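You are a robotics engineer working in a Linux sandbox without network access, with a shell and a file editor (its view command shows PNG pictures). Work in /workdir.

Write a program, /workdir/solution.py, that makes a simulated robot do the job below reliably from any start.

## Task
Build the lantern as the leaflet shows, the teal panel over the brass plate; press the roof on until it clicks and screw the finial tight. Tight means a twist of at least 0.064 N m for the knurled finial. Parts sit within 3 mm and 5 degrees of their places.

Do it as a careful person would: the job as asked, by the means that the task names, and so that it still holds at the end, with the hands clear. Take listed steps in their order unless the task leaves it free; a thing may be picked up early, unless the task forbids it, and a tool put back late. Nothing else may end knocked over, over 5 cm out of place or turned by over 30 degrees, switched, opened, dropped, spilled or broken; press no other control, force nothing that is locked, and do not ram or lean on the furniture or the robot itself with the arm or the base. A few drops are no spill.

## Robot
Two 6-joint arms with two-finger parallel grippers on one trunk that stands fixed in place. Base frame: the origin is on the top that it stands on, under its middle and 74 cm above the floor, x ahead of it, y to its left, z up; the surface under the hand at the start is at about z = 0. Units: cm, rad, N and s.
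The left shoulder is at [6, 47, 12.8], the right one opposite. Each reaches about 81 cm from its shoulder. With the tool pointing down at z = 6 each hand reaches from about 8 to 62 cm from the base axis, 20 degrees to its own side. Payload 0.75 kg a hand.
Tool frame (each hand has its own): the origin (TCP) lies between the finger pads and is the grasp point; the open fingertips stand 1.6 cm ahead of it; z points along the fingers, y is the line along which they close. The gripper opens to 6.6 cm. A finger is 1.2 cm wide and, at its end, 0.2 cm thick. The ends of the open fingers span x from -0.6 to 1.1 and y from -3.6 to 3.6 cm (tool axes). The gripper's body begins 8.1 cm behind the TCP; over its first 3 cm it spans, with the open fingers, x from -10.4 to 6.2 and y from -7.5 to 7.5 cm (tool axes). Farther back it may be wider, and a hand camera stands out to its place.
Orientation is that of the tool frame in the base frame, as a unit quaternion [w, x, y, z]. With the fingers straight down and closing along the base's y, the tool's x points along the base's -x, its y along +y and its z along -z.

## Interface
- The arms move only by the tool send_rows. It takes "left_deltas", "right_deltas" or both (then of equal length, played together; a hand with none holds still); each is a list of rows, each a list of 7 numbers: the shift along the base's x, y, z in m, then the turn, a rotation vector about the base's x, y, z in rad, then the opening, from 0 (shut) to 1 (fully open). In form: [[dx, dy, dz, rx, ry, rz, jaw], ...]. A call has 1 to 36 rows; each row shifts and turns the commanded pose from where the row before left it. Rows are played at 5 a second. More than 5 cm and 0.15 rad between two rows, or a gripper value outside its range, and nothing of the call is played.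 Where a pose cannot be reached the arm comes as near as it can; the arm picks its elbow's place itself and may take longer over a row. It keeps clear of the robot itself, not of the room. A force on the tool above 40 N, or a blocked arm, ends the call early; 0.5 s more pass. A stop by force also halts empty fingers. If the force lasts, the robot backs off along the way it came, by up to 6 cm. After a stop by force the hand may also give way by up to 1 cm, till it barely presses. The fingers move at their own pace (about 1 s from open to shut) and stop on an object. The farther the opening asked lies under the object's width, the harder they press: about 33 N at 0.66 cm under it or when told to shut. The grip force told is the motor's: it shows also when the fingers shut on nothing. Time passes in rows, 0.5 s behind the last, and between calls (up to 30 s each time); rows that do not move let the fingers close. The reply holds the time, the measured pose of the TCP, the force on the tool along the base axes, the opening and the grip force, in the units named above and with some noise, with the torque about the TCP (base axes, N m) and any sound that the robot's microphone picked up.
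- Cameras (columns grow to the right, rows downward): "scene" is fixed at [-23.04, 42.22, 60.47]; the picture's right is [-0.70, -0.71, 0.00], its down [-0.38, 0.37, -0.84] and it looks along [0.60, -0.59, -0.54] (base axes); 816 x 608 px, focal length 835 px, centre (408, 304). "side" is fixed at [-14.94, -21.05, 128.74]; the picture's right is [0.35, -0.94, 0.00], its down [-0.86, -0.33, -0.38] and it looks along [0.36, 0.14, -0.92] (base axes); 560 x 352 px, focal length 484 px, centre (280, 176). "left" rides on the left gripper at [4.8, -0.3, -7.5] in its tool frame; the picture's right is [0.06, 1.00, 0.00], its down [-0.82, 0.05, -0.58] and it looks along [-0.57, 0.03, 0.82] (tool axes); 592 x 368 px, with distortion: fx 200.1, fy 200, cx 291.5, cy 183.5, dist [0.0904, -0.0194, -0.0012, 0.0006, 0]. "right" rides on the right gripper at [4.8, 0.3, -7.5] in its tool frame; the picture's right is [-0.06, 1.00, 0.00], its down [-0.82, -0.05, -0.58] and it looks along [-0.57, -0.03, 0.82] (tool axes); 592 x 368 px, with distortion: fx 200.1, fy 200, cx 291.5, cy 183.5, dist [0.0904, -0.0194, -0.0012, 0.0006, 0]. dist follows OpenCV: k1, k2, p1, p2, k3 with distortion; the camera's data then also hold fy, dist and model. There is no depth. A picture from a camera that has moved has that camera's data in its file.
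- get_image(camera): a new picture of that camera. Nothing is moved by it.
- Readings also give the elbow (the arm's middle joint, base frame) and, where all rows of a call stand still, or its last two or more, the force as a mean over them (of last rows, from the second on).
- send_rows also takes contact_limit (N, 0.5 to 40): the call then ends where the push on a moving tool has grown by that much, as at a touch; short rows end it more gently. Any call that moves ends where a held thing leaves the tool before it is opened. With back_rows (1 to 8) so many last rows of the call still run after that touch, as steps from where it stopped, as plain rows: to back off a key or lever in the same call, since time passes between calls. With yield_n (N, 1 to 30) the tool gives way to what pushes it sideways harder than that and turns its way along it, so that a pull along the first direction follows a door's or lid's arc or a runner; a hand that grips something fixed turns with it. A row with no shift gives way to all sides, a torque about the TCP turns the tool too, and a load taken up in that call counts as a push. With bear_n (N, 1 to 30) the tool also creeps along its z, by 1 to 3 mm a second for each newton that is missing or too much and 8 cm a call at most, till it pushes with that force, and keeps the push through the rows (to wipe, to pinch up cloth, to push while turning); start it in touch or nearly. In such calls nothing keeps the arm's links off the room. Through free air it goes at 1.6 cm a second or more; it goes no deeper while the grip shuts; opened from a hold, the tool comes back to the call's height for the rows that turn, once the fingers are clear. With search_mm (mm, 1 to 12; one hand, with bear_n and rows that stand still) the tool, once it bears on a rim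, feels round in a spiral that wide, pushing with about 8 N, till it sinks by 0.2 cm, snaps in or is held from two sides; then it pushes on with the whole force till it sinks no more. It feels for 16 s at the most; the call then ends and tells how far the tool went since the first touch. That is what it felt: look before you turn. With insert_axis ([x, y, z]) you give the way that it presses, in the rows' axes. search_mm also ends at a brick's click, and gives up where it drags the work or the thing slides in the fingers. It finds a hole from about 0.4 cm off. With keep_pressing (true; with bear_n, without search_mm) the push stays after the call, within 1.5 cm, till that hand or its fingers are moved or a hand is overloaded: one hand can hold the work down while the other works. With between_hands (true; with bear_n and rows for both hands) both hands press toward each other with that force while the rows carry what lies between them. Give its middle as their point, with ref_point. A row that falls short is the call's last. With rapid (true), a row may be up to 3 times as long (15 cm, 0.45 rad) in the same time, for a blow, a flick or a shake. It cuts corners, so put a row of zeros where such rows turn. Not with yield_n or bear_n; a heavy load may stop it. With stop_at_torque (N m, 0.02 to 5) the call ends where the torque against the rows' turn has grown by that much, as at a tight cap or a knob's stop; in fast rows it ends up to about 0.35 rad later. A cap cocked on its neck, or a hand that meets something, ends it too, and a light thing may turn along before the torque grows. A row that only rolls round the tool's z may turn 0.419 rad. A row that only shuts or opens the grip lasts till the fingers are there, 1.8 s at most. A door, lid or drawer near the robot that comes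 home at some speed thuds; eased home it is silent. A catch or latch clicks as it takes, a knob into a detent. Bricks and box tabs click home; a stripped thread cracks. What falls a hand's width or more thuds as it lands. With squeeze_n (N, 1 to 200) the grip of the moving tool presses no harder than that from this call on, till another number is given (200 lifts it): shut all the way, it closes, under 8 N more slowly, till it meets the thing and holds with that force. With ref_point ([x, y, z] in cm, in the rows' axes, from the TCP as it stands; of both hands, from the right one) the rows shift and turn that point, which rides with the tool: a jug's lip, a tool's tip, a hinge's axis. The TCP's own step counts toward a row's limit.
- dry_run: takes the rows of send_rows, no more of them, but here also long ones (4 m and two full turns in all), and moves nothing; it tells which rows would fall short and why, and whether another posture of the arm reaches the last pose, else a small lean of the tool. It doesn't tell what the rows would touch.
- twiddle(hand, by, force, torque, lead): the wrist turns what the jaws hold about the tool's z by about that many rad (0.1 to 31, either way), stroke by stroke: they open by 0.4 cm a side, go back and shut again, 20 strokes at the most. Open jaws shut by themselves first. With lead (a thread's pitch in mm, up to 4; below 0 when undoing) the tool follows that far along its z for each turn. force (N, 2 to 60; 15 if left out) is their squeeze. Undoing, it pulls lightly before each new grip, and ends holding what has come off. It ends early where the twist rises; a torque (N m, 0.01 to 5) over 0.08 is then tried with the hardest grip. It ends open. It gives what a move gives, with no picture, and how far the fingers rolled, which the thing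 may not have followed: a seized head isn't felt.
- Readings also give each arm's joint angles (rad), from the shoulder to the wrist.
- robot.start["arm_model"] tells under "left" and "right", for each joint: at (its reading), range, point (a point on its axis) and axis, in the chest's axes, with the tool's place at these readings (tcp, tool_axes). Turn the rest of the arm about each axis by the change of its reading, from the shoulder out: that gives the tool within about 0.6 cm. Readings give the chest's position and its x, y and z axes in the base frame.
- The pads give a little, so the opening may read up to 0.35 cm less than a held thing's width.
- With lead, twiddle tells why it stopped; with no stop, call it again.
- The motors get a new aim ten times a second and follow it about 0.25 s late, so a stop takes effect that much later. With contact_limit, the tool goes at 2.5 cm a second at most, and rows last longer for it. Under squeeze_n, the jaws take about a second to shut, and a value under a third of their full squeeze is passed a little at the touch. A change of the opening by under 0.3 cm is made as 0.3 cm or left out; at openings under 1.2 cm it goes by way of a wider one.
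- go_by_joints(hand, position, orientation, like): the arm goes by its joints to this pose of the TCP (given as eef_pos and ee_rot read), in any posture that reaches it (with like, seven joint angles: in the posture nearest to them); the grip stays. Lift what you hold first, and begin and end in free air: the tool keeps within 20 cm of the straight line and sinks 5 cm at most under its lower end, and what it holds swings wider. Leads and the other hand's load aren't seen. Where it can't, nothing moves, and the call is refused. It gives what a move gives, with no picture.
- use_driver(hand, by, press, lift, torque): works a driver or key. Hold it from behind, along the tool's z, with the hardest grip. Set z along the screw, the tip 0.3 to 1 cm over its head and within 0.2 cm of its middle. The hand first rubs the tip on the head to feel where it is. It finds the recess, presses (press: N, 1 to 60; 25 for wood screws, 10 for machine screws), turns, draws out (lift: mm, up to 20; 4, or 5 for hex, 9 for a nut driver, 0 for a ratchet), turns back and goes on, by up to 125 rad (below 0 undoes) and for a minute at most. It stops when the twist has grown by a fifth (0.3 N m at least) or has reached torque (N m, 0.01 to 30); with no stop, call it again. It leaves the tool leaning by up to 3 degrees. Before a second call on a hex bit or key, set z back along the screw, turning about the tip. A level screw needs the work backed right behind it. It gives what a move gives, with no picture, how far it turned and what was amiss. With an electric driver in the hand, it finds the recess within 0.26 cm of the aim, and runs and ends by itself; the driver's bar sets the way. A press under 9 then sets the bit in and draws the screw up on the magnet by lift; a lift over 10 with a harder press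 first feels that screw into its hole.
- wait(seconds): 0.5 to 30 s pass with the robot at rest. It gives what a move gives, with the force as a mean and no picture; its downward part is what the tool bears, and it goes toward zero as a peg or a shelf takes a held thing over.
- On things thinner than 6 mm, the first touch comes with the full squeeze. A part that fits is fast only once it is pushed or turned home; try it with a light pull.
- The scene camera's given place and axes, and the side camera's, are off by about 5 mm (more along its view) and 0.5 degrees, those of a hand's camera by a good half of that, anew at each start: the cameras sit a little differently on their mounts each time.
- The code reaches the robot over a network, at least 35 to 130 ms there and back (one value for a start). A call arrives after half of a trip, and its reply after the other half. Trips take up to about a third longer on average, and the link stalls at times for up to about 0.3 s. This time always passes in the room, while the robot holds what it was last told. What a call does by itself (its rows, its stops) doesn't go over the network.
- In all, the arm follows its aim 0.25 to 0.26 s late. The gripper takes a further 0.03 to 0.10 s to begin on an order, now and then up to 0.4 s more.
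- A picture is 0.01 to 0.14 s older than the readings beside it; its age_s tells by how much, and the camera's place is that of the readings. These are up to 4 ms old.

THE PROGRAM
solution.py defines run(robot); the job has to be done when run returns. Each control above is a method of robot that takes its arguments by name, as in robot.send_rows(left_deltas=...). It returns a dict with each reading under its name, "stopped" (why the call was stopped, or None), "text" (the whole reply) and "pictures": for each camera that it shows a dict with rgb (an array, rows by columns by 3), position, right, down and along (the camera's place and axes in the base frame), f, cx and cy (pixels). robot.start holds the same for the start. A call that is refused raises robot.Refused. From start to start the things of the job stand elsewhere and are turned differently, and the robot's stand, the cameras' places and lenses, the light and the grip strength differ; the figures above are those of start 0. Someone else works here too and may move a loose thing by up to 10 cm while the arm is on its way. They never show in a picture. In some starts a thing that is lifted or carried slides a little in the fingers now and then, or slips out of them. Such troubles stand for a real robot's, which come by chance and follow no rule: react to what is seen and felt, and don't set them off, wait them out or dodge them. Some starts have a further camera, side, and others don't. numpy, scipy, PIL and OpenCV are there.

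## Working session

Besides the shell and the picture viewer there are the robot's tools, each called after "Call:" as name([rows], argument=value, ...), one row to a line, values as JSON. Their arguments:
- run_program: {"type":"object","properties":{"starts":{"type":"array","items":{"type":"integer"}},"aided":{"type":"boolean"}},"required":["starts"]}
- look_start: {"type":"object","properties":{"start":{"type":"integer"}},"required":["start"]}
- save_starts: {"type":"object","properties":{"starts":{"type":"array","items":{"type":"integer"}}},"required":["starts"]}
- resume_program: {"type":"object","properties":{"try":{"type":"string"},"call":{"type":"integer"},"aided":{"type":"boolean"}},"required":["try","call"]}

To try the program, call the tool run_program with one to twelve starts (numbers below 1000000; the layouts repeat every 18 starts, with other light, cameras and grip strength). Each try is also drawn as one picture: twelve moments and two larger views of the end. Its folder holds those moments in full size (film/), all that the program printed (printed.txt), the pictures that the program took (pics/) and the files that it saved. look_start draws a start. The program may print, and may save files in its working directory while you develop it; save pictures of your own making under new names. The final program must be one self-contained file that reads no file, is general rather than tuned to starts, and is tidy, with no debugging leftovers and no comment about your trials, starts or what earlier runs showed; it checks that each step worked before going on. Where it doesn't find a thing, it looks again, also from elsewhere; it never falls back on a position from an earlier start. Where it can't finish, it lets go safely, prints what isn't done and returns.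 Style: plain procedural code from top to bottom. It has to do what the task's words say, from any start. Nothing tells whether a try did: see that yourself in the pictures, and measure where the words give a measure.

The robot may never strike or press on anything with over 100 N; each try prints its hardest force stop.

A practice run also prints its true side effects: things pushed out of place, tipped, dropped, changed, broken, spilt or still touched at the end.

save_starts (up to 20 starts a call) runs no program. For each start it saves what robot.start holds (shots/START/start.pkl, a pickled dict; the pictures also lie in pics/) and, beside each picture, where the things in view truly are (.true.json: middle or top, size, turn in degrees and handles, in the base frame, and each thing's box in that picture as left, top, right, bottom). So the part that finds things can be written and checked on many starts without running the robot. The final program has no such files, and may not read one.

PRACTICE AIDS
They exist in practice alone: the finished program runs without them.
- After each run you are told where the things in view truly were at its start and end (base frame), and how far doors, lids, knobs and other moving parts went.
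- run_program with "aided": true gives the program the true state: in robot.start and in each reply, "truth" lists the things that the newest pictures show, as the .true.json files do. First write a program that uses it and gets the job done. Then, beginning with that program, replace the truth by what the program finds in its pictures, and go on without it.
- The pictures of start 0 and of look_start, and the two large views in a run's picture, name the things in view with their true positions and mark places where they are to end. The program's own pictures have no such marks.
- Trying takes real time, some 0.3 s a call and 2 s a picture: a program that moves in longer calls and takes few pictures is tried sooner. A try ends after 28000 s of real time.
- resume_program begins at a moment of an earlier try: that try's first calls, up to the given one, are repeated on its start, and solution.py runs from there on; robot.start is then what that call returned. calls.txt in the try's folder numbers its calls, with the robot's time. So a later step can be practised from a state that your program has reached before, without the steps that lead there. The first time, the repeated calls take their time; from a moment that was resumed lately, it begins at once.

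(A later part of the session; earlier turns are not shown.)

Call:
run_program(starts=[160,161,162,163,164,165,166,167,168,169,170,171])

```text
start 160: the program ran to its end; ended at 524 s after 304 calls; force stops 0; side effects: none; picture: runs/077_start160/film.png
truly, at the start (base frame, cm): lantern frame middle [30.1, -1.8, 4.8], turned -4.0 degrees; teal lantern panel middle [38.0, 21.5, 4.5], turned -90.0 degrees; pink lantern panel middle [27.7, 21.5, 4.5], turned -90.0 degrees; brown lantern panel middle [42.7, 21.4, 4.5], turned -90.0 degrees; gold lantern panel middle [32.7, 21.5, 4.5], turned -90.0 degrees; battery candle middle [26.7, -23.4, 3.9], turned -91.0 degrees; lantern roof middle [36.6, -30.6, 3.2], turned -91.0 degrees; knurled finial middle [26.1, -32.4, 2.1], turned -91.0 degrees; panel tray middle [35.4, 21.5, 0.9], turned -90.0 degrees; lantern tray middle [32.1, -29.5, 0.6], turned -91.0 degrees; fretwork lantern leaflet middle [60.4, -4.5, 13.3], turned -90.0 degrees; pink t-shirt middle [31.5, 50.7, 2.2], its own corners (two of the hem, then the upper outer ends) [[33.8, 45.7, 0.3], [30.9, 51.1, 0.2], [37.7, 54.0, 0.1], [20.0, 46.3, 0.2]], the middle of its top edge [28.0, 55.2, 0.2], 22% lying open
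truly, at the end (base frame, cm): lantern frame middle [16.7, 0.2, 4.8], turned -42.0 degrees; teal lantern panel middle [14.5, -2.4, 5.6], turned -42.0 degrees; pink lantern panel middle [19.3, -2.0, 5.6], turned 48.0 degrees; brown lantern panel middle [19.0, 2.8, 5.6], turned -42.0 degrees; gold lantern panel middle [14.1, 2.5, 5.6], turned 48.0 degrees; battery candle middle [16.7, 0.2, 5.0], turned -44.0 degrees; lantern roof middle [16.7, 0.2, 11.6], turned -41.0 degrees; knurled finial middle [16.7, 0.2, 14.9], turned 129.0 degrees; lantern tray middle [32.1, -29.5, 0.6], turned -91.0 degrees; panel tray middle [35.4, 21.5, 0.9], turned -90.0 degrees; pink t-shirt middle [31.5, 50.7, 2.2], its own corners (two of the hem, then the upper outer ends) [[33.8, 45.7, 0.3], [30.9, 51.1, 0.2], [37.7, 54.0, 0.1], [20.0, 46.3, 0.2]], the middle of its top edge [28.0, 55.2, 0.2], 22% lying open; fretwork lantern leaflet middle [60.4, -4.5, 13.3], turned -90.0 degrees
The lantern is built.
real 471 s, cpu 32 s

start 161: the program ran to its end; ended at 530 s after 358 calls; force stops 0; side effects: none; picture: runs/077_start161/film.png
truly, at the start (base frame, cm): lantern frame middle [33.1, -3.1, 4.8], turned -153.0 degrees; teal lantern panel middle [36.1, 23.3, 4.5], turned -90.0 degrees; pink lantern panel middle [25.8, 23.3, 4.5], turned -90.0 degrees; brown lantern panel middle [40.8, 23.3, 4.5], turned -90.0 degrees; gold lantern panel middle [30.8, 23.3, 4.5], turned -90.0 degrees; battery candle middle [28.6, -23.4, 3.9], turned -87.0 degrees; lantern roof middle [39.0, -29.9, 3.2], turned -87.0 degrees; knurled finial middle [28.6, -32.4, 2.1], turned -87.0 degrees; panel tray middle [33.5, 23.3, 0.9], turned -90.0 degrees; lantern tray middle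 [34.4, -29.1, 0.6], turned -87.0 degrees; fretwork lantern leaflet middle [60.4, -7.0, 13.3], turned -93.0 degrees; pink t-shirt middle [31.5, 50.7, 2.2], its own corners (two of the hem, then the upper outer ends) [[33.8, 45.7, 0.3], [30.9, 51.1, 0.2], [37.7, 54.0, 0.1], [20.0, 46.3, 0.2]], the middle of its top edge [28.0, 55.2, 0.2], 22% lying open
truly, at the end (base frame, cm): lantern frame middle [15.1, -0.3, 4.8], turned -143.0 degrees; teal lantern panel middle [13.0, 2.4, 5.6], turned 37.0 degrees; pink lantern panel middle [12.4, -2.4, 5.6], turned -53.0 degrees; brown lantern panel middle [17.2, -3.0, 5.6], turned 37.0 degrees; gold lantern panel middle [17.9, 1.7, 5.6], turned -53.0 degrees; battery candle middle [15.1, -0.3, 5.0], turned -52.0 degrees; lantern roof middle [15.1, -0.3, 11.6], turned -53.0 degrees; knurled finial middle [15.1, -0.3, 14.9], turned 134.0 degrees; lantern tray middle [34.4, -29.1, 0.6], turned -87.0 degrees; panel tray middle [33.3, 23.3, 0.9], turned -90.0 degrees; pink t-shirt middle [31.5, 50.7, 2.2], its own corners (two of the hem, then the upper outer ends) [[33.8, 45.7, 0.3], [30.9, 51.1, 0.2], [37.7, 54.0, 0.1], [20.0, 46.3, 0.2]], the middle of its top edge [28.0, 55.2, 0.2], 22% lying open; fretwork lantern leaflet middle [60.4, -7.0, 13.3], turned -93.0 degrees
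The lantern is built.
real 515 s, cpu 39 s

start 162: the program ran to its end; ended at 508 s after 308 calls; force stops 0; side effects: none; picture: runs/077_start162/film.png
truly, at the start (base frame, cm): lantern frame middle [26.9, -8.7, 4.8], turned 23.0 degrees; teal lantern panel middle [36.8, 16.5, 4.5], turned -98.0 degrees; pink lantern panel middle [26.6, 17.9, 4.5], turned -98.0 degrees; brown lantern panel middle [41.5, 15.9, 4.5], turned -98.0 degrees; gold lantern panel middle [31.6, 17.3, 4.5], turned -98.0 degrees; battery candle middle [27.1, -28.5, 3.9], turned -87.0 degrees; lantern roof middle [37.5, -34.9, 3.2], turned -87.0 degrees; knurled finial middle [27.1, -37.5, 2.1], turned -87.0 degrees; panel tray middle [34.2, 16.9, 0.9], turned -98.0 degrees; lantern tray middle [32.9, -34.2, 0.6], turned -87.0 degrees; fretwork lantern leaflet middle [59.8, -5.7, 13.3], turned -90.0 degrees; pink t-shirt middle [31.5, 50.7, 2.2], its own corners (two of the hem, then the upper outer ends) [[33.8, 45.6, 0.3], [30.9, 51.1, 0.2], [37.7, 53.9, 0.1], [20.0, 46.3, 0.2]], the middle of its top edge [28.0, 55.2, 0.2], 22% lying open
truly, at the end (base frame, cm): lantern frame middle [14.9, 0.5, 4.8], turned 8.0 degrees; teal lantern panel middle [15.3, -2.8, 5.6], turned 8.0 degrees; pink lantern panel middle [18.2, 1.1, 5.6], turned -82.0 degrees; brown lantern panel middle [14.3, 4.0, 5.6], turned 8.0 degrees; gold lantern panel middle [11.4, 0.1, 5.6], turned -82.0 degrees; battery candle middle [14.9, 0.6, 5.0], turned -78.0 degrees; lantern roof middle [14.9, 0.6, 11.6], turned -82.0 degrees; knurled finial middle [14.9, 0.6, 14.9], turned 102.0 degrees; lantern tray middle [32.9, -34.2, 0.6], turned -87.0 degrees; panel tray middle [34.2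, 16.9, 0.9], turned -98.0 degrees; pink t-shirt middle [31.5, 50.7, 2.2], its own corners (two of the hem, then the upper outer ends) [[33.8, 45.6, 0.3], [30.9, 51.1, 0.2], [37.7, 53.9, 0.1], [20.0, 46.3, 0.2]], the middle of its top edge [28.0, 55.2, 0.2], 22% lying open; fretwork lantern leaflet middle [59.8, -5.7, 13.3], turned -90.0 degrees
The lantern is built.
real 473 s, cpu 37 s

start 163: the program ran to its end; ended at 494 s after 295 calls; force stops 0; side effects: none; picture: runs/077_start163/film.png
truly, at the start (base frame, cm): lantern frame middle [29.9, -2.0, 4.8], turned -14.0 degrees; teal lantern panel middle [36.4, 24.1, 4.5], turned -95.0 degrees; pink lantern panel middle [26.2, 25.0, 4.5], turned -95.0 degrees; brown lantern panel middle [41.1, 23.7, 4.5], turned -95.0 degrees; gold lantern panel middle [31.2, 24.6, 4.5], turned -95.0 degrees; battery candle middle [28.9, -18.4, 3.9], turned -87.0 degrees; lantern roof middle [39.2, -24.8, 3.2], turned -87.0 degrees; knurled finial middle [28.8, -27.4, 2.1], turned -87.0 degrees; panel tray middle [33.8, 24.3, 0.9], turned -95.0 degrees; lantern tray middle [34.7, -24.1, 0.6], turned -87.0 degrees; fretwork lantern leaflet middle [60.5, -0.8, 13.3], turned -92.0 degrees; pink t-shirt middle [31.5, 50.7, 2.2], its own corners (two of the hem, then the upper outer ends) [[33.8, 45.7, 0.3], [30.9, 51.1, 0.2], [37.7, 54.0, 0.1], [20.0, 46.3, 0.2]], the middle of its top edge [28.0, 55.2, 0.2], 22% lying open
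truly, at the end (base frame, cm): lantern frame middle [16.0, 0.9, 4.8], turned -53.0 degrees; teal lantern panel middle [13.3, -1.1, 5.6], turned -53.0 degrees; pink lantern panel middle [18.2, -1.8, 5.6], turned 37.0 degrees; brown lantern panel middle [18.8, 3.0, 5.6], turned -53.0 degrees; gold lantern panel middle [13.9, 3.7, 5.6], turned 37.0 degrees; battery candle middle [16.0, 0.9, 5.0], turned -51.0 degrees; lantern roof middle [16.1, 0.9, 11.6], turned -52.0 degrees; knurled finial middle [16.1, 0.9, 14.9], turned 131.0 degrees; panel tray middle [33.7, 24.3, 0.9], turned -95.0 degrees; lantern tray middle [34.7, -24.1, 0.6], turned -87.0 degrees; pink t-shirt middle [31.5, 50.7, 2.2], its own corners (two of the hem, then the upper outer ends) [[33.8, 45.7, 0.3], [30.9, 51.1, 0.2], [37.7, 54.0, 0.1], [20.0, 46.3, 0.2]], the middle of its top edge [28.0, 55.2, 0.2], 22% lying open; fretwork lantern leaflet middle [60.5, -0.8, 13.3], turned -92.0 degrees
The lantern is built.
real 460 s, cpu 34 s

start 164: the program ran to its end; ended at 512 s after 306 calls; force stops 0; side effects: none; picture: runs/077_start164/film.png
truly, at the start (base frame, cm): lantern frame middle [28.4, -5.2, 4.8], turned -155.0 degrees; teal lantern panel middle [38.3, 19.7, 4.5], turned -90.0 degrees; pink lantern panel middle [28.0, 19.7, 4.5], turned -90.0 degrees; brown lantern panel middle [43.0, 19.8, 4.5], turned -90.0 degrees; gold lantern panel middle [33.0, 19.7, 4.5], turned -90.0 degrees; battery candle middle [28.2, -29.1, 3.9], turned -85.0 degrees; lantern roof middle [38.8, -35.1, 3.2], turned -85.0 degrees; knurled finial middle [28.6, -38.1, 2.1], turned -85.0 degrees; panel tray middle [35.6, 19.7, 0.9], turned -90.0 degrees; fretwork lantern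 leaflet middle [59.6, -10.2, 13.3], turned -90.0 degrees; lantern tray middle [34.3, -34.6, 0.6], turned -85.0 degrees; pink t-shirt middle [31.5, 45.7, 2.2], its own corners (two of the hem, then the upper outer ends) [[33.8, 40.6, 0.3], [30.9, 46.1, 0.2], [37.7, 48.9, 0.1], [20.0, 41.3, 0.2]], the middle of its top edge [28.0, 50.2, 0.2], 22% lying open
truly, at the end (base frame, cm): lantern frame middle [15.9, 0.5, 4.8], turned -151.0 degrees; teal lantern panel middle [14.3, 3.5, 5.6], turned 29.0 degrees; pink lantern panel middle [12.9, -1.2, 5.6], turned -61.0 degrees; brown lantern panel middle [17.6, -2.5, 5.6], turned 29.0 degrees; gold lantern panel middle [18.9, 2.1, 5.6], turned -61.0 degrees; battery candle middle [15.9, 0.5, 5.0], turned -55.0 degrees; lantern roof middle [15.9, 0.5, 11.6], turned -61.0 degrees; knurled finial middle [15.9, 0.5, 14.9], turned 123.0 degrees; lantern tray middle [34.3, -34.6, 0.6], turned -85.0 degrees; panel tray middle [35.5, 19.8, 0.9], turned -90.0 degrees; pink t-shirt middle [31.5, 45.7, 2.2], its own corners (two of the hem, then the upper outer ends) [[33.8, 40.6, 0.3], [30.9, 46.1, 0.2], [37.7, 48.9, 0.1], [20.0, 41.3, 0.2]], the middle of its top edge [28.0, 50.2, 0.2], 22% lying open; fretwork lantern leaflet middle [59.6, -10.2, 13.3], turned -90.0 degrees
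The lantern is built.
real 473 s, cpu 35 s

start 165: the program ran to its end; ended at 456 s after 273 calls; force stops 0; side effects: none; picture: runs/077_start165/film.png
truly, at the start (base frame, cm): lantern frame middle [32.4, 1.5, 4.8], turned 88.0 degrees; teal lantern panel middle [37.1, 24.1, 4.5], turned -92.0 degrees; pink lantern panel middle [26.8, 24.5, 4.5], turned -92.0 degrees; brown lantern panel middle [41.8, 23.9, 4.5], turned -92.0 degrees; gold lantern panel middle [31.8, 24.3, 4.5], turned -92.0 degrees; battery candle middle [30.0, -17.1, 3.9], turned -91.0 degrees; lantern roof middle [39.9, -24.2, 3.2], turned -91.0 degrees; knurled finial middle [29.3, -26.1, 2.1], turned -91.0 degrees; panel tray middle [34.5, 24.2, 0.9], turned -92.0 degrees; lantern tray middle [35.4, -23.2, 0.6], turned -91.0 degrees; fretwork lantern leaflet middle [61.1, 14.4, 13.3], turned -91.0 degrees; pink t-shirt middle [31.5, 60.7, 2.2], its own corners (two of the hem, then the upper outer ends) [[33.8, 55.7, 0.3], [30.9, 61.1, 0.2], [37.7, 64.0, 0.1], [20.0, 56.3, 0.2]], the middle of its top edge [28.0, 65.2, 0.2], 22% lying open
truly, at the end (base frame, cm): lantern frame middle [16.4, 0.7, 4.8], turned 26.0 degrees; teal lantern panel middle [17.9, -2.3, 5.6], turned 26.0 degrees; pink lantern panel middle [19.4, 2.3, 5.6], turned -64.0 degrees; brown lantern panel middle [14.9, 3.8, 5.6], turned 26.0 degrees; gold lantern panel middle [13.3, -0.7, 5.6], turned -63.0 degrees; battery candle middle [16.3, 0.8, 5.0], turned -65.0 degrees; lantern roof middle [16.4, 0.8, 11.6], turned -64.0 degrees; knurled finial middle [16.4, 0.8, 14.9], turned 110.0 degrees; panel tray middle [34.5, 24.2, 0.9], turned -92.0 degrees; lantern tray middle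 [35.4, -23.2, 0.6], turned -91.0 degrees; fretwork lantern leaflet middle [61.1, 14.4, 13.3], turned -91.0 degrees; pink t-shirt middle [31.5, 60.7, 2.2], its own corners (two of the hem, then the upper outer ends) [[33.8, 55.7, 0.3], [30.9, 61.1, 0.2], [37.7, 64.0, 0.1], [20.0, 56.3, 0.2]], the middle of its top edge [28.0, 65.2, 0.2], 22% lying open
The lantern is built.
real 424 s, cpu 30 s

start 166: the program ran to its end; ended at 437 s after 249 calls; force stops 0; side effects: none; picture: runs/077_start166/film.png
truly, at the start (base frame, cm): lantern frame middle [26.0, 0.6, 4.8], turned 66.0 degrees; teal lantern panel middle [37.9, 23.0, 4.5], turned -91.0 degrees; pink lantern panel middle [27.6, 23.1, 4.5], turned -91.0 degrees; brown lantern panel middle [42.6, 22.9, 4.5], turned -91.0 degrees; gold lantern panel middle [32.6, 23.0, 4.5], turned -91.0 degrees; battery candle middle [28.6, -21.2, 3.9], turned -84.0 degrees; lantern roof middle [39.2, -27.1, 3.2], turned -84.0 degrees; knurled finial middle [28.9, -30.2, 2.1], turned -84.0 degrees; panel tray middle [35.3, 23.0, 0.9], turned -91.0 degrees; lantern tray middle [34.6, -26.6, 0.6], turned -84.0 degrees; fretwork lantern leaflet middle [61.6, -5.1, 13.3], turned -90.0 degrees; pink t-shirt middle [31.5, 50.7, 2.2], its own corners (two of the hem, then the upper outer ends) [[33.8, 45.6, 0.3], [30.9, 51.1, 0.2], [37.7, 53.9, 0.1], [20.0, 46.3, 0.2]], the middle of its top edge [28.0, 55.2, 0.2], 22% lying open
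truly, at the end (base frame, cm): lantern frame middle [17.1, 0.4, 4.8], turned 45.0 degrees; teal lantern panel middle [19.5, -2.0, 5.6], turned 45.0 degrees; pink lantern panel middle [19.5, 2.8, 5.6], turned -45.0 degrees; brown lantern panel middle [14.6, 2.8, 5.6], turned 45.0 degrees; gold lantern panel middle [14.7, -2.1, 5.6], turned -45.0 degrees; battery candle middle [17.1, 0.4, 5.0], turned -41.0 degrees; lantern roof middle [11.7, -20.7, 2.6], turned 1.0 degrees; knurled finial middle [28.9, -30.2, 2.1], turned -84.0 degrees; lantern tray middle [34.6, -26.6, 0.6], turned -84.0 degrees; panel tray middle [35.3, 23.0, 0.9], turned -91.0 degrees; pink t-shirt middle [31.5, 50.7, 2.2], its own corners (two of the hem, then the upper outer ends) [[33.8, 45.6, 0.3], [30.9, 51.1, 0.2], [37.7, 53.9, 0.1], [20.0, 46.3, 0.2]], the middle of its top edge [28.0, 55.2, 0.2], 22% lying open; fretwork lantern leaflet middle [61.6, -5.1, 13.3], turned -90.0 degrees
Stopped: the roof can't be brought to the frame. Not done: fitting the roof, fitting the finial, tightening the finial.
real 421 s, cpu 58 s

start 167: the program ran to its end; ended at 495 s after 306 calls; force stops 0; side effects: none; picture: runs/077_start167/film.png
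truly, at the start (base frame, cm): lantern frame middle [30.5, 0.4, 4.8], turned -15.0 degrees; teal lantern panel middle [36.2, 24.4, 4.5], turned -98.0 degrees; pink lantern panel middle [26.0, 25.9, 4.5], turned -98.0 degrees; brown lantern panel middle [40.9, 23.7, 4.5], turned -98.0 degrees; gold lantern panel middle [31.0, 25.1, 4.5], turned -98.0 degrees; battery candle middle [27.4, -17.6, 3.9], turned -80.0 degrees; lantern roof middle [38.4, -22.8, 3.2], turned -80.0 degrees; knurled finial middle [28.4, -26.5, 2.1], turned -80.0 degrees; panel tray middle [33.6, 24.7, 0.9], turned -98.0 degrees; lantern tray middle [33.8, -22.6, 0.6], turned -80.0 degrees; fretwork lantern leaflet middle [60.7, -2.4, 13.3], turned -87.0 degrees; pink t-shirt middle [31.5, 50.7, 2.2], its own corners (two of the hem, then the upper outer ends) [[33.8, 45.7, 0.3], [30.9, 51.1, 0.2], [37.7, 54.0, 0.1], [20.0, 46.3, 0.2]], the middle of its top edge [28.0, 55.2, 0.2], 22% lying open
truly, at the end (base frame, cm): lantern frame middle [15.3, 0.8, 4.8], turned -60.0 degrees; teal lantern panel middle [12.4, -0.9, 5.6], turned -61.0 degrees; pink lantern panel middle [17.0, -2.2, 5.6], turned 30.0 degrees; brown lantern panel middle [18.3, 2.5, 5.6], turned -60.0 degrees; gold lantern panel middle [13.6, 3.8, 5.6], turned 30.0 degrees; battery candle middle [15.3, 0.8, 5.0], turned -54.0 degrees; lantern roof middle [15.4, 0.8, 11.6], turned -60.0 degrees; knurled finial middle [15.4, 0.8, 14.9], turned 126.0 degrees; panel tray middle [33.6, 24.7, 0.9], turned -98.0 degrees; lantern tray middle [33.8, -22.6, 0.6], turned -80.0 degrees; pink t-shirt middle [31.5, 50.7, 2.2], its own corners (two of the hem, then the upper outer ends) [[33.8, 45.7, 0.3], [30.9, 51.1, 0.2], [37.7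, 54.0, 0.1], [20.0, 46.3, 0.2]], the middle of its top edge [28.0, 55.2, 0.2], 22% lying open; fretwork lantern leaflet middle [60.7, -2.4, 13.3], turned -87.0 degrees
The lantern is built.
real 463 s, cpu 34 s

start 168: the program ran to its end; ended at 514 s after 302 calls; force stops 0; side effects: none; picture: runs/077_start168/film.png
truly, at the start (base frame, cm): lantern frame middle [34.2, -6.3, 4.8], turned 104.0 degrees; teal lantern panel middle [36.4, 19.2, 4.5], turned -95.0 degrees; pink lantern panel middle [26.1, 20.1, 4.5], turned -95.0 degrees; brown lantern panel middle [41.0, 18.8, 4.5], turned -95.0 degrees; gold lantern panel middle [31.1, 19.6, 4.5], turned -95.0 degrees; battery candle middle [27.0, -26.2, 3.9], turned -86.0 degrees; lantern roof middle [37.5, -32.4, 3.2], turned -86.0 degrees; knurled finial middle [27.2, -35.2, 2.1], turned -86.0 degrees; panel tray middle [33.7, 19.4, 0.9], turned -95.0 degrees; lantern tray middle [33.0, -31.7, 0.6], turned -86.0 degrees; fretwork lantern leaflet middle [60.0, -9.3, 13.3], turned -89.0 degrees; pink t-shirt middle [31.5, 45.7, 2.2], its own corners (two of the hem, then the upper outer ends) [[33.8, 40.7, 0.3], [30.9, 46.1, 0.2], [37.7, 49.0, 0.1], [20.0, 41.3, 0.2]], the middle of its top edge [28.0, 50.2, 0.2], 22% lying open
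truly, at the end (base frame, cm): lantern frame middle [16.1, 1.8, 4.8], turned 104.0 degrees; teal lantern panel middle [19.4, 2.7, 5.6], turned -76.0 degrees; pink lantern panel middle [15.2, 5.1, 5.6], turned 14.0 degrees; brown lantern panel middle [12.8, 0.9, 5.6], turned -75.0 degrees; gold lantern panel middle [17.0, -1.5, 5.6], turned 14.0 degrees; battery candle middle [16.0, 1.8, 5.0], turned -72.0 degrees; lantern roof middle [16.1, 1.8, 11.6], turned -76.0 degrees; knurled finial middle [16.1, 1.8, 14.9], turned 95.0 degrees; lantern tray middle [33.0, -31.7, 0.6], turned -86.0 degrees; panel tray middle [33.7, 19.4, 0.9], turned -95.0 degrees; pink t-shirt middle [31.5, 45.7, 2.2], its own corners (two of the hem, then the upper outer ends) [[33.8, 40.7, 0.3], [30.9, 46.1, 0.2], [37.7, 49.0, 0.1], [20.0, 41.3, 0.2]], the middle of its top edge [28.0, 50.2, 0.2], 22% lying open; fretwork lantern leaflet middle [60.0, -9.3, 13.3], turned -89.0 degrees
The lantern is built.
real 474 s, cpu 35 s

start 169: the program ran to its end; ended at 501 s after 291 calls; force stops 0; side effects: none; picture: runs/077_start169/film.png
truly, at the start (base frame, cm): lantern frame middle [26.7, 2.6, 4.8], turned -37.0 degrees; teal lantern panel middle [36.9, 27.4, 4.5], turned -86.0 degrees; pink lantern panel middle [26.7, 26.6, 4.5], turned -86.0 degrees; brown lantern panel middle [41.6, 27.7, 4.5], turned -86.0 degrees; gold lantern panel middle [31.7, 26.9, 4.5], turned -86.0 degrees; battery candle middle [28.6, -16.1, 3.9], turned -94.0 degrees; lantern roof middle [38.1, -23.8, 3.2], turned -94.0 degrees; knurled finial middle [27.4, -25.0, 2.1], turned -94.0 degrees; lantern tray middle [33.6, -22.4, 0.6], turned -94.0 degrees; panel tray middle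 [34.3, 27.1, 0.9], turned -86.0 degrees; fretwork lantern leaflet middle [60.3, 5.6, 13.3], turned -88.0 degrees
truly, at the end (base frame, cm): lantern frame middle [14.9, 1.7, 4.8], turned -76.0 degrees; teal lantern panel middle [11.6, 0.9, 5.6], turned -76.0 degrees; pink lantern panel middle [15.7, -1.6, 5.6], turned 14.0 degrees; brown lantern panel middle [18.2, 2.6, 5.6], turned -76.0 degrees; gold lantern panel middle [14.1, 5.1, 5.6], turned 14.0 degrees; battery candle middle [14.9, 1.7, 5.0], turned -77.0 degrees; lantern roof middle [14.9, 1.7, 11.6], turned -76.0 degrees; knurled finial middle [14.9, 1.7, 14.9], turned 97.0 degrees; panel tray middle [34.2, 27.1, 0.9], turned -86.0 degrees; lantern tray middle [33.6, -22.4, 0.6], turned -94.0 degrees; pink t-shirt middle [31.5, 60.7, 2.2], its own corners (two of the hem, then the upper outer ends) [[33.8, 55.7, 0.3], [30.9, 61.1, 0.2], [37.7, 64.0, 0.1], [20.0, 56.3, 0.2]], the middle of its top edge [28.0, 65.2, 0.2], 22% lying open; fretwork lantern leaflet middle [60.3, 5.6, 13.3], turned -88.0 degrees
The lantern is built.
real 456 s, cpu 34 s

start 170: the program ran to its end; ended at 491 s after 287 calls; force stops 0; side effects: none; picture: runs/077_start170/film.png
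truly, at the start (base frame, cm): lantern frame middle [34.1, 4.1, 4.8], turned 127.0 degrees; teal lantern panel middle [37.0, 30.0, 4.5], turned -89.0 degrees; pink lantern panel middle [26.7, 29.9, 4.5], turned -89.0 degrees; brown lantern panel middle [41.7, 30.0, 4.5], turned -89.0 degrees; gold lantern panel middle [31.7, 29.9, 4.5], turned -89.0 degrees; battery candle middle [27.3, -18.0, 3.9], turned -80.0 degrees; lantern roof middle [38.4, -23.3, 3.2], turned -80.0 degrees; knurled finial middle [28.3, -27.0, 2.1], turned -80.0 degrees; lantern tray middle [33.8, -23.0, 0.6], turned -80.0 degrees; panel tray middle [34.4, 29.9, 0.9], turned -89.0 degrees; fretwork lantern leaflet middle [60.5, 3.1, 13.3], turned -93.0 degrees
truly, at the end (base frame, cm): lantern frame middle [15.7, 0.0, 4.8], turned 124.0 degrees; teal lantern panel middle [18.5, 2.0, 5.6], turned -56.0 degrees; pink lantern panel middle [13.7, 2.9, 5.6], turned 34.0 degrees; brown lantern panel middle [12.8, -1.9, 5.6], turned -56.0 degrees; gold lantern panel middle [17.6, -2.8, 5.6], turned 34.0 degrees; battery candle middle [15.6, 0.1, 5.0], turned -47.0 degrees; lantern roof middle [15.6, 0.0, 11.6], turned -56.0 degrees; knurled finial middle [15.6, 0.0, 14.9], turned 129.0 degrees; panel tray middle [34.2, 30.0, 0.9], turned -89.0 degrees; lantern tray middle [33.8, -23.0, 0.6], turned -80.0 degrees; pink t-shirt middle [31.5, 60.7, 2.2], its own corners (two of the hem, then the upper outer ends) [[33.8, 55.7, 0.3], [30.9, 61.1, 0.2], [37.7, 64.0, 0.1], [20.0, 56.3, 0.2]], the middle of its top edge [28.0, 65.2, 0.2], 22% lying open; fretwork lantern leaflet middle [60.5, 3.1, 13.3], turned -93.0 degrees
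The lantern is built.
real 459 s, cpu 33 s

start 171: the program ran to its end; ended at 491 s after 289 calls; force stops 0; side effects: none; picture: runs/077_start171/film.png
truly, at the start (base frame, cm): lantern frame middle [26.4, -7.3, 4.8], turned 46.0 degrees; teal lantern panel middle [36.9, 23.3, 4.5], turned -96.0 degrees; pink lantern panel middle [26.6, 24.3, 4.5], turned -96.0 degrees; brown lantern panel middle [41.6, 22.8, 4.5], turned -96.0 degrees; gold lantern panel middle [31.6, 23.8, 4.5], turned -96.0 degrees; battery candle middle [27.5, -28.5, 3.9], turned -88.0 degrees; lantern roof middle [37.7, -35.2, 3.2], turned -88.0 degrees; knurled finial middle [27.3, -37.6, 2.1], turned -88.0 degrees; panel tray middle [34.2, 23.6, 0.9], turned -96.0 degrees; lantern tray middle [33.2, -34.4, 0.6], turned -88.0 degrees; fretwork lantern leaflet middle [60.0, -9.6, 13.3], turned -89.0 degrees
truly, at the end (base frame, cm): lantern frame middle [16.5, 0.5, 4.8], turned 30.0 degrees; teal lantern panel middle [18.2, -2.4, 5.6], turned 30.0 degrees; pink lantern panel middle [19.4, 2.3, 5.6], turned -60.0 degrees; brown lantern panel middle [14.8, 3.6, 5.6], turned 30.0 degrees; gold lantern panel middle [13.5, -1.1, 5.6], turned -61.0 degrees; battery candle middle [16.5, 0.6, 5.0], turned -58.0 degrees; lantern roof middle [16.5, 0.6, 11.6], turned -60.0 degrees; knurled finial middle [16.5, 0.6, 14.9], turned 103.0 degrees; lantern tray middle [33.2, -34.4, 0.6], turned -88.0 degrees; panel tray middle [34.3, 23.6, 0.9], turned -96.0 degrees; pink t-shirt middle [31.5, 50.7, 2.2], its own corners (two of the hem, then the upper outer ends) [[33.8, 45.7, 0.3], [30.9, 51.1, 0.2], [37.7, 54.0, 0.1], [20.0, 46.3, 0.2]], the middle of its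 top edge [28.0, 55.2, 0.2], 22% lying open; fretwork lantern leaflet middle [60.0, -9.6, 13.3], turned -89.0 degrees
The lantern is built.
real 448 s, cpu 33 s
```

```bash
cd /workdir; ls; wc -l dev/*.py; cat runs/077_start166/dbg.txt | cut -c1-200 | tail -n 120
```

```text
__pycache__
dev
dev_bak_070
dev_bak_077
dev_bak_0902
dev_bak_1000
dev_bak_1030
dev_bak_1200
dev_bak_1300
dev_bak_1400
pics
runs
shots
solution.py
start0
tmp
   39 dev/base.py
   26 dev/dbg.py
   19 dev/e2.py
   25 dev/e3.py
   21 dev/e4.py
   38 dev/e5.py
   28 dev/e6.py
   31 dev/e7.py
   28 dev/kin0.py
   34 dev/lg.py
   75 dev/logger.py
   99 dev/p1_geo.py
  164 dev/p2_arm.py
   82 dev/p3_shape.py
  194 dev/p4_see.py
  217 dev/p5_track.py
  332 dev/p6_handle.py
  448 dev/p7_job.py
   19 dev/resume.py
   47 dev/vis0.py
 1966 total
  9 frame gripped right 1.36
 16 frame at [17.12  0.09 -0.01] -45.5
 52 candle gripped right 3.64
 57   hover [-0.03  0.04 -0.08] grip [ 0.34 -0.03  4.48] 
 61   hover [-0.03  0.03  0.01] grip [ 0.31 -0.03  4.44] 
 63   lower [ 0.01 -0.04  0.19] 
 66   left candle [ 0.   -0.    0.04] 
 77 teal gripped left 0.2
 84   hover [ 0.09  0.04 -0.17] grip [ 0.28 -0.01  6.9 ] 
 86   lower [-0.06 -0.21  0.36] 
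 90   lower [-0.02  0.04  0.61] 
 96   left teal [0.   0.   0.01] 
104 pink gripped left 0.2
109   hover [-0.03  0.03  0.01] grip [0.32 0.   6.68] 
111   lower [-0.01  0.04 -0.15] 
115   lower [ 0.03 -0.03 -0.19] 
120   left pink [ 0.   -0.01 -0.03] 
129 brown gripped left 0.2
136   hover [ 0.1  -0.02  0.13] grip [ 0.32 -0.02  6.83] 
138   lower [-0.1  -0.09  0.24] 
142   lower [0.02 0.03 0.67] 
148   left brown [-0.    0.    0.01] 
160 gold gripped left 0.2
165   hover [ 0.02  0.03 -0.11] grip [ 0.3  -0.01  6.9 ] 
167   lower [-0.12  0.08  0.12] 
171   lower [-0.02  0.12  0.03] 
176   left gold [-0.   -0.02  0.  ] 
185 roof gripped right 2.07
188 frame lost
188 Beginning the step anew: the frame isn't where it was.
197 frame gripped left 0.2
204 frame at [16.3  -0.11 -0.  ] -45.5
204 frame found at [16.3  -0.11 -0.  ] -45.5
207 frame lost
207 Beginning the step anew: the frame isn't where it was.
210 frame found at [16.36  0.2  -0.  ] -45.1
213 frame lost
213 Beginning the step anew: the frame isn't where it was.
216 frame found at [16.42  0.23 -0.  ] -45.1
219 frame lost
219 Beginning the step anew: the frame isn't where it was.
222 frame found at [16.43  0.12  0.  ] -45.2
225 frame lost
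225 Beginning the step anew: the frame isn't where it was.
228 frame found at [16.44  0.21 -0.  ] -45.0
231 frame lost
231 Beginning the step anew: the frame isn't where it was.
234 frame found at [16.41  0.15 -0.  ] -45.1
237 frame lost
237 Beginning the step anew: the frame isn't where it was.
240 frame found at [16.35  0.18 -0.  ] -45.1
243 frame lost
243 Beginning the step anew: the frame isn't where it was.
243 Stopped: the roof can't be brought to the frame. Not done: fitting the roof, fitting the finial, tightening the finial.
```

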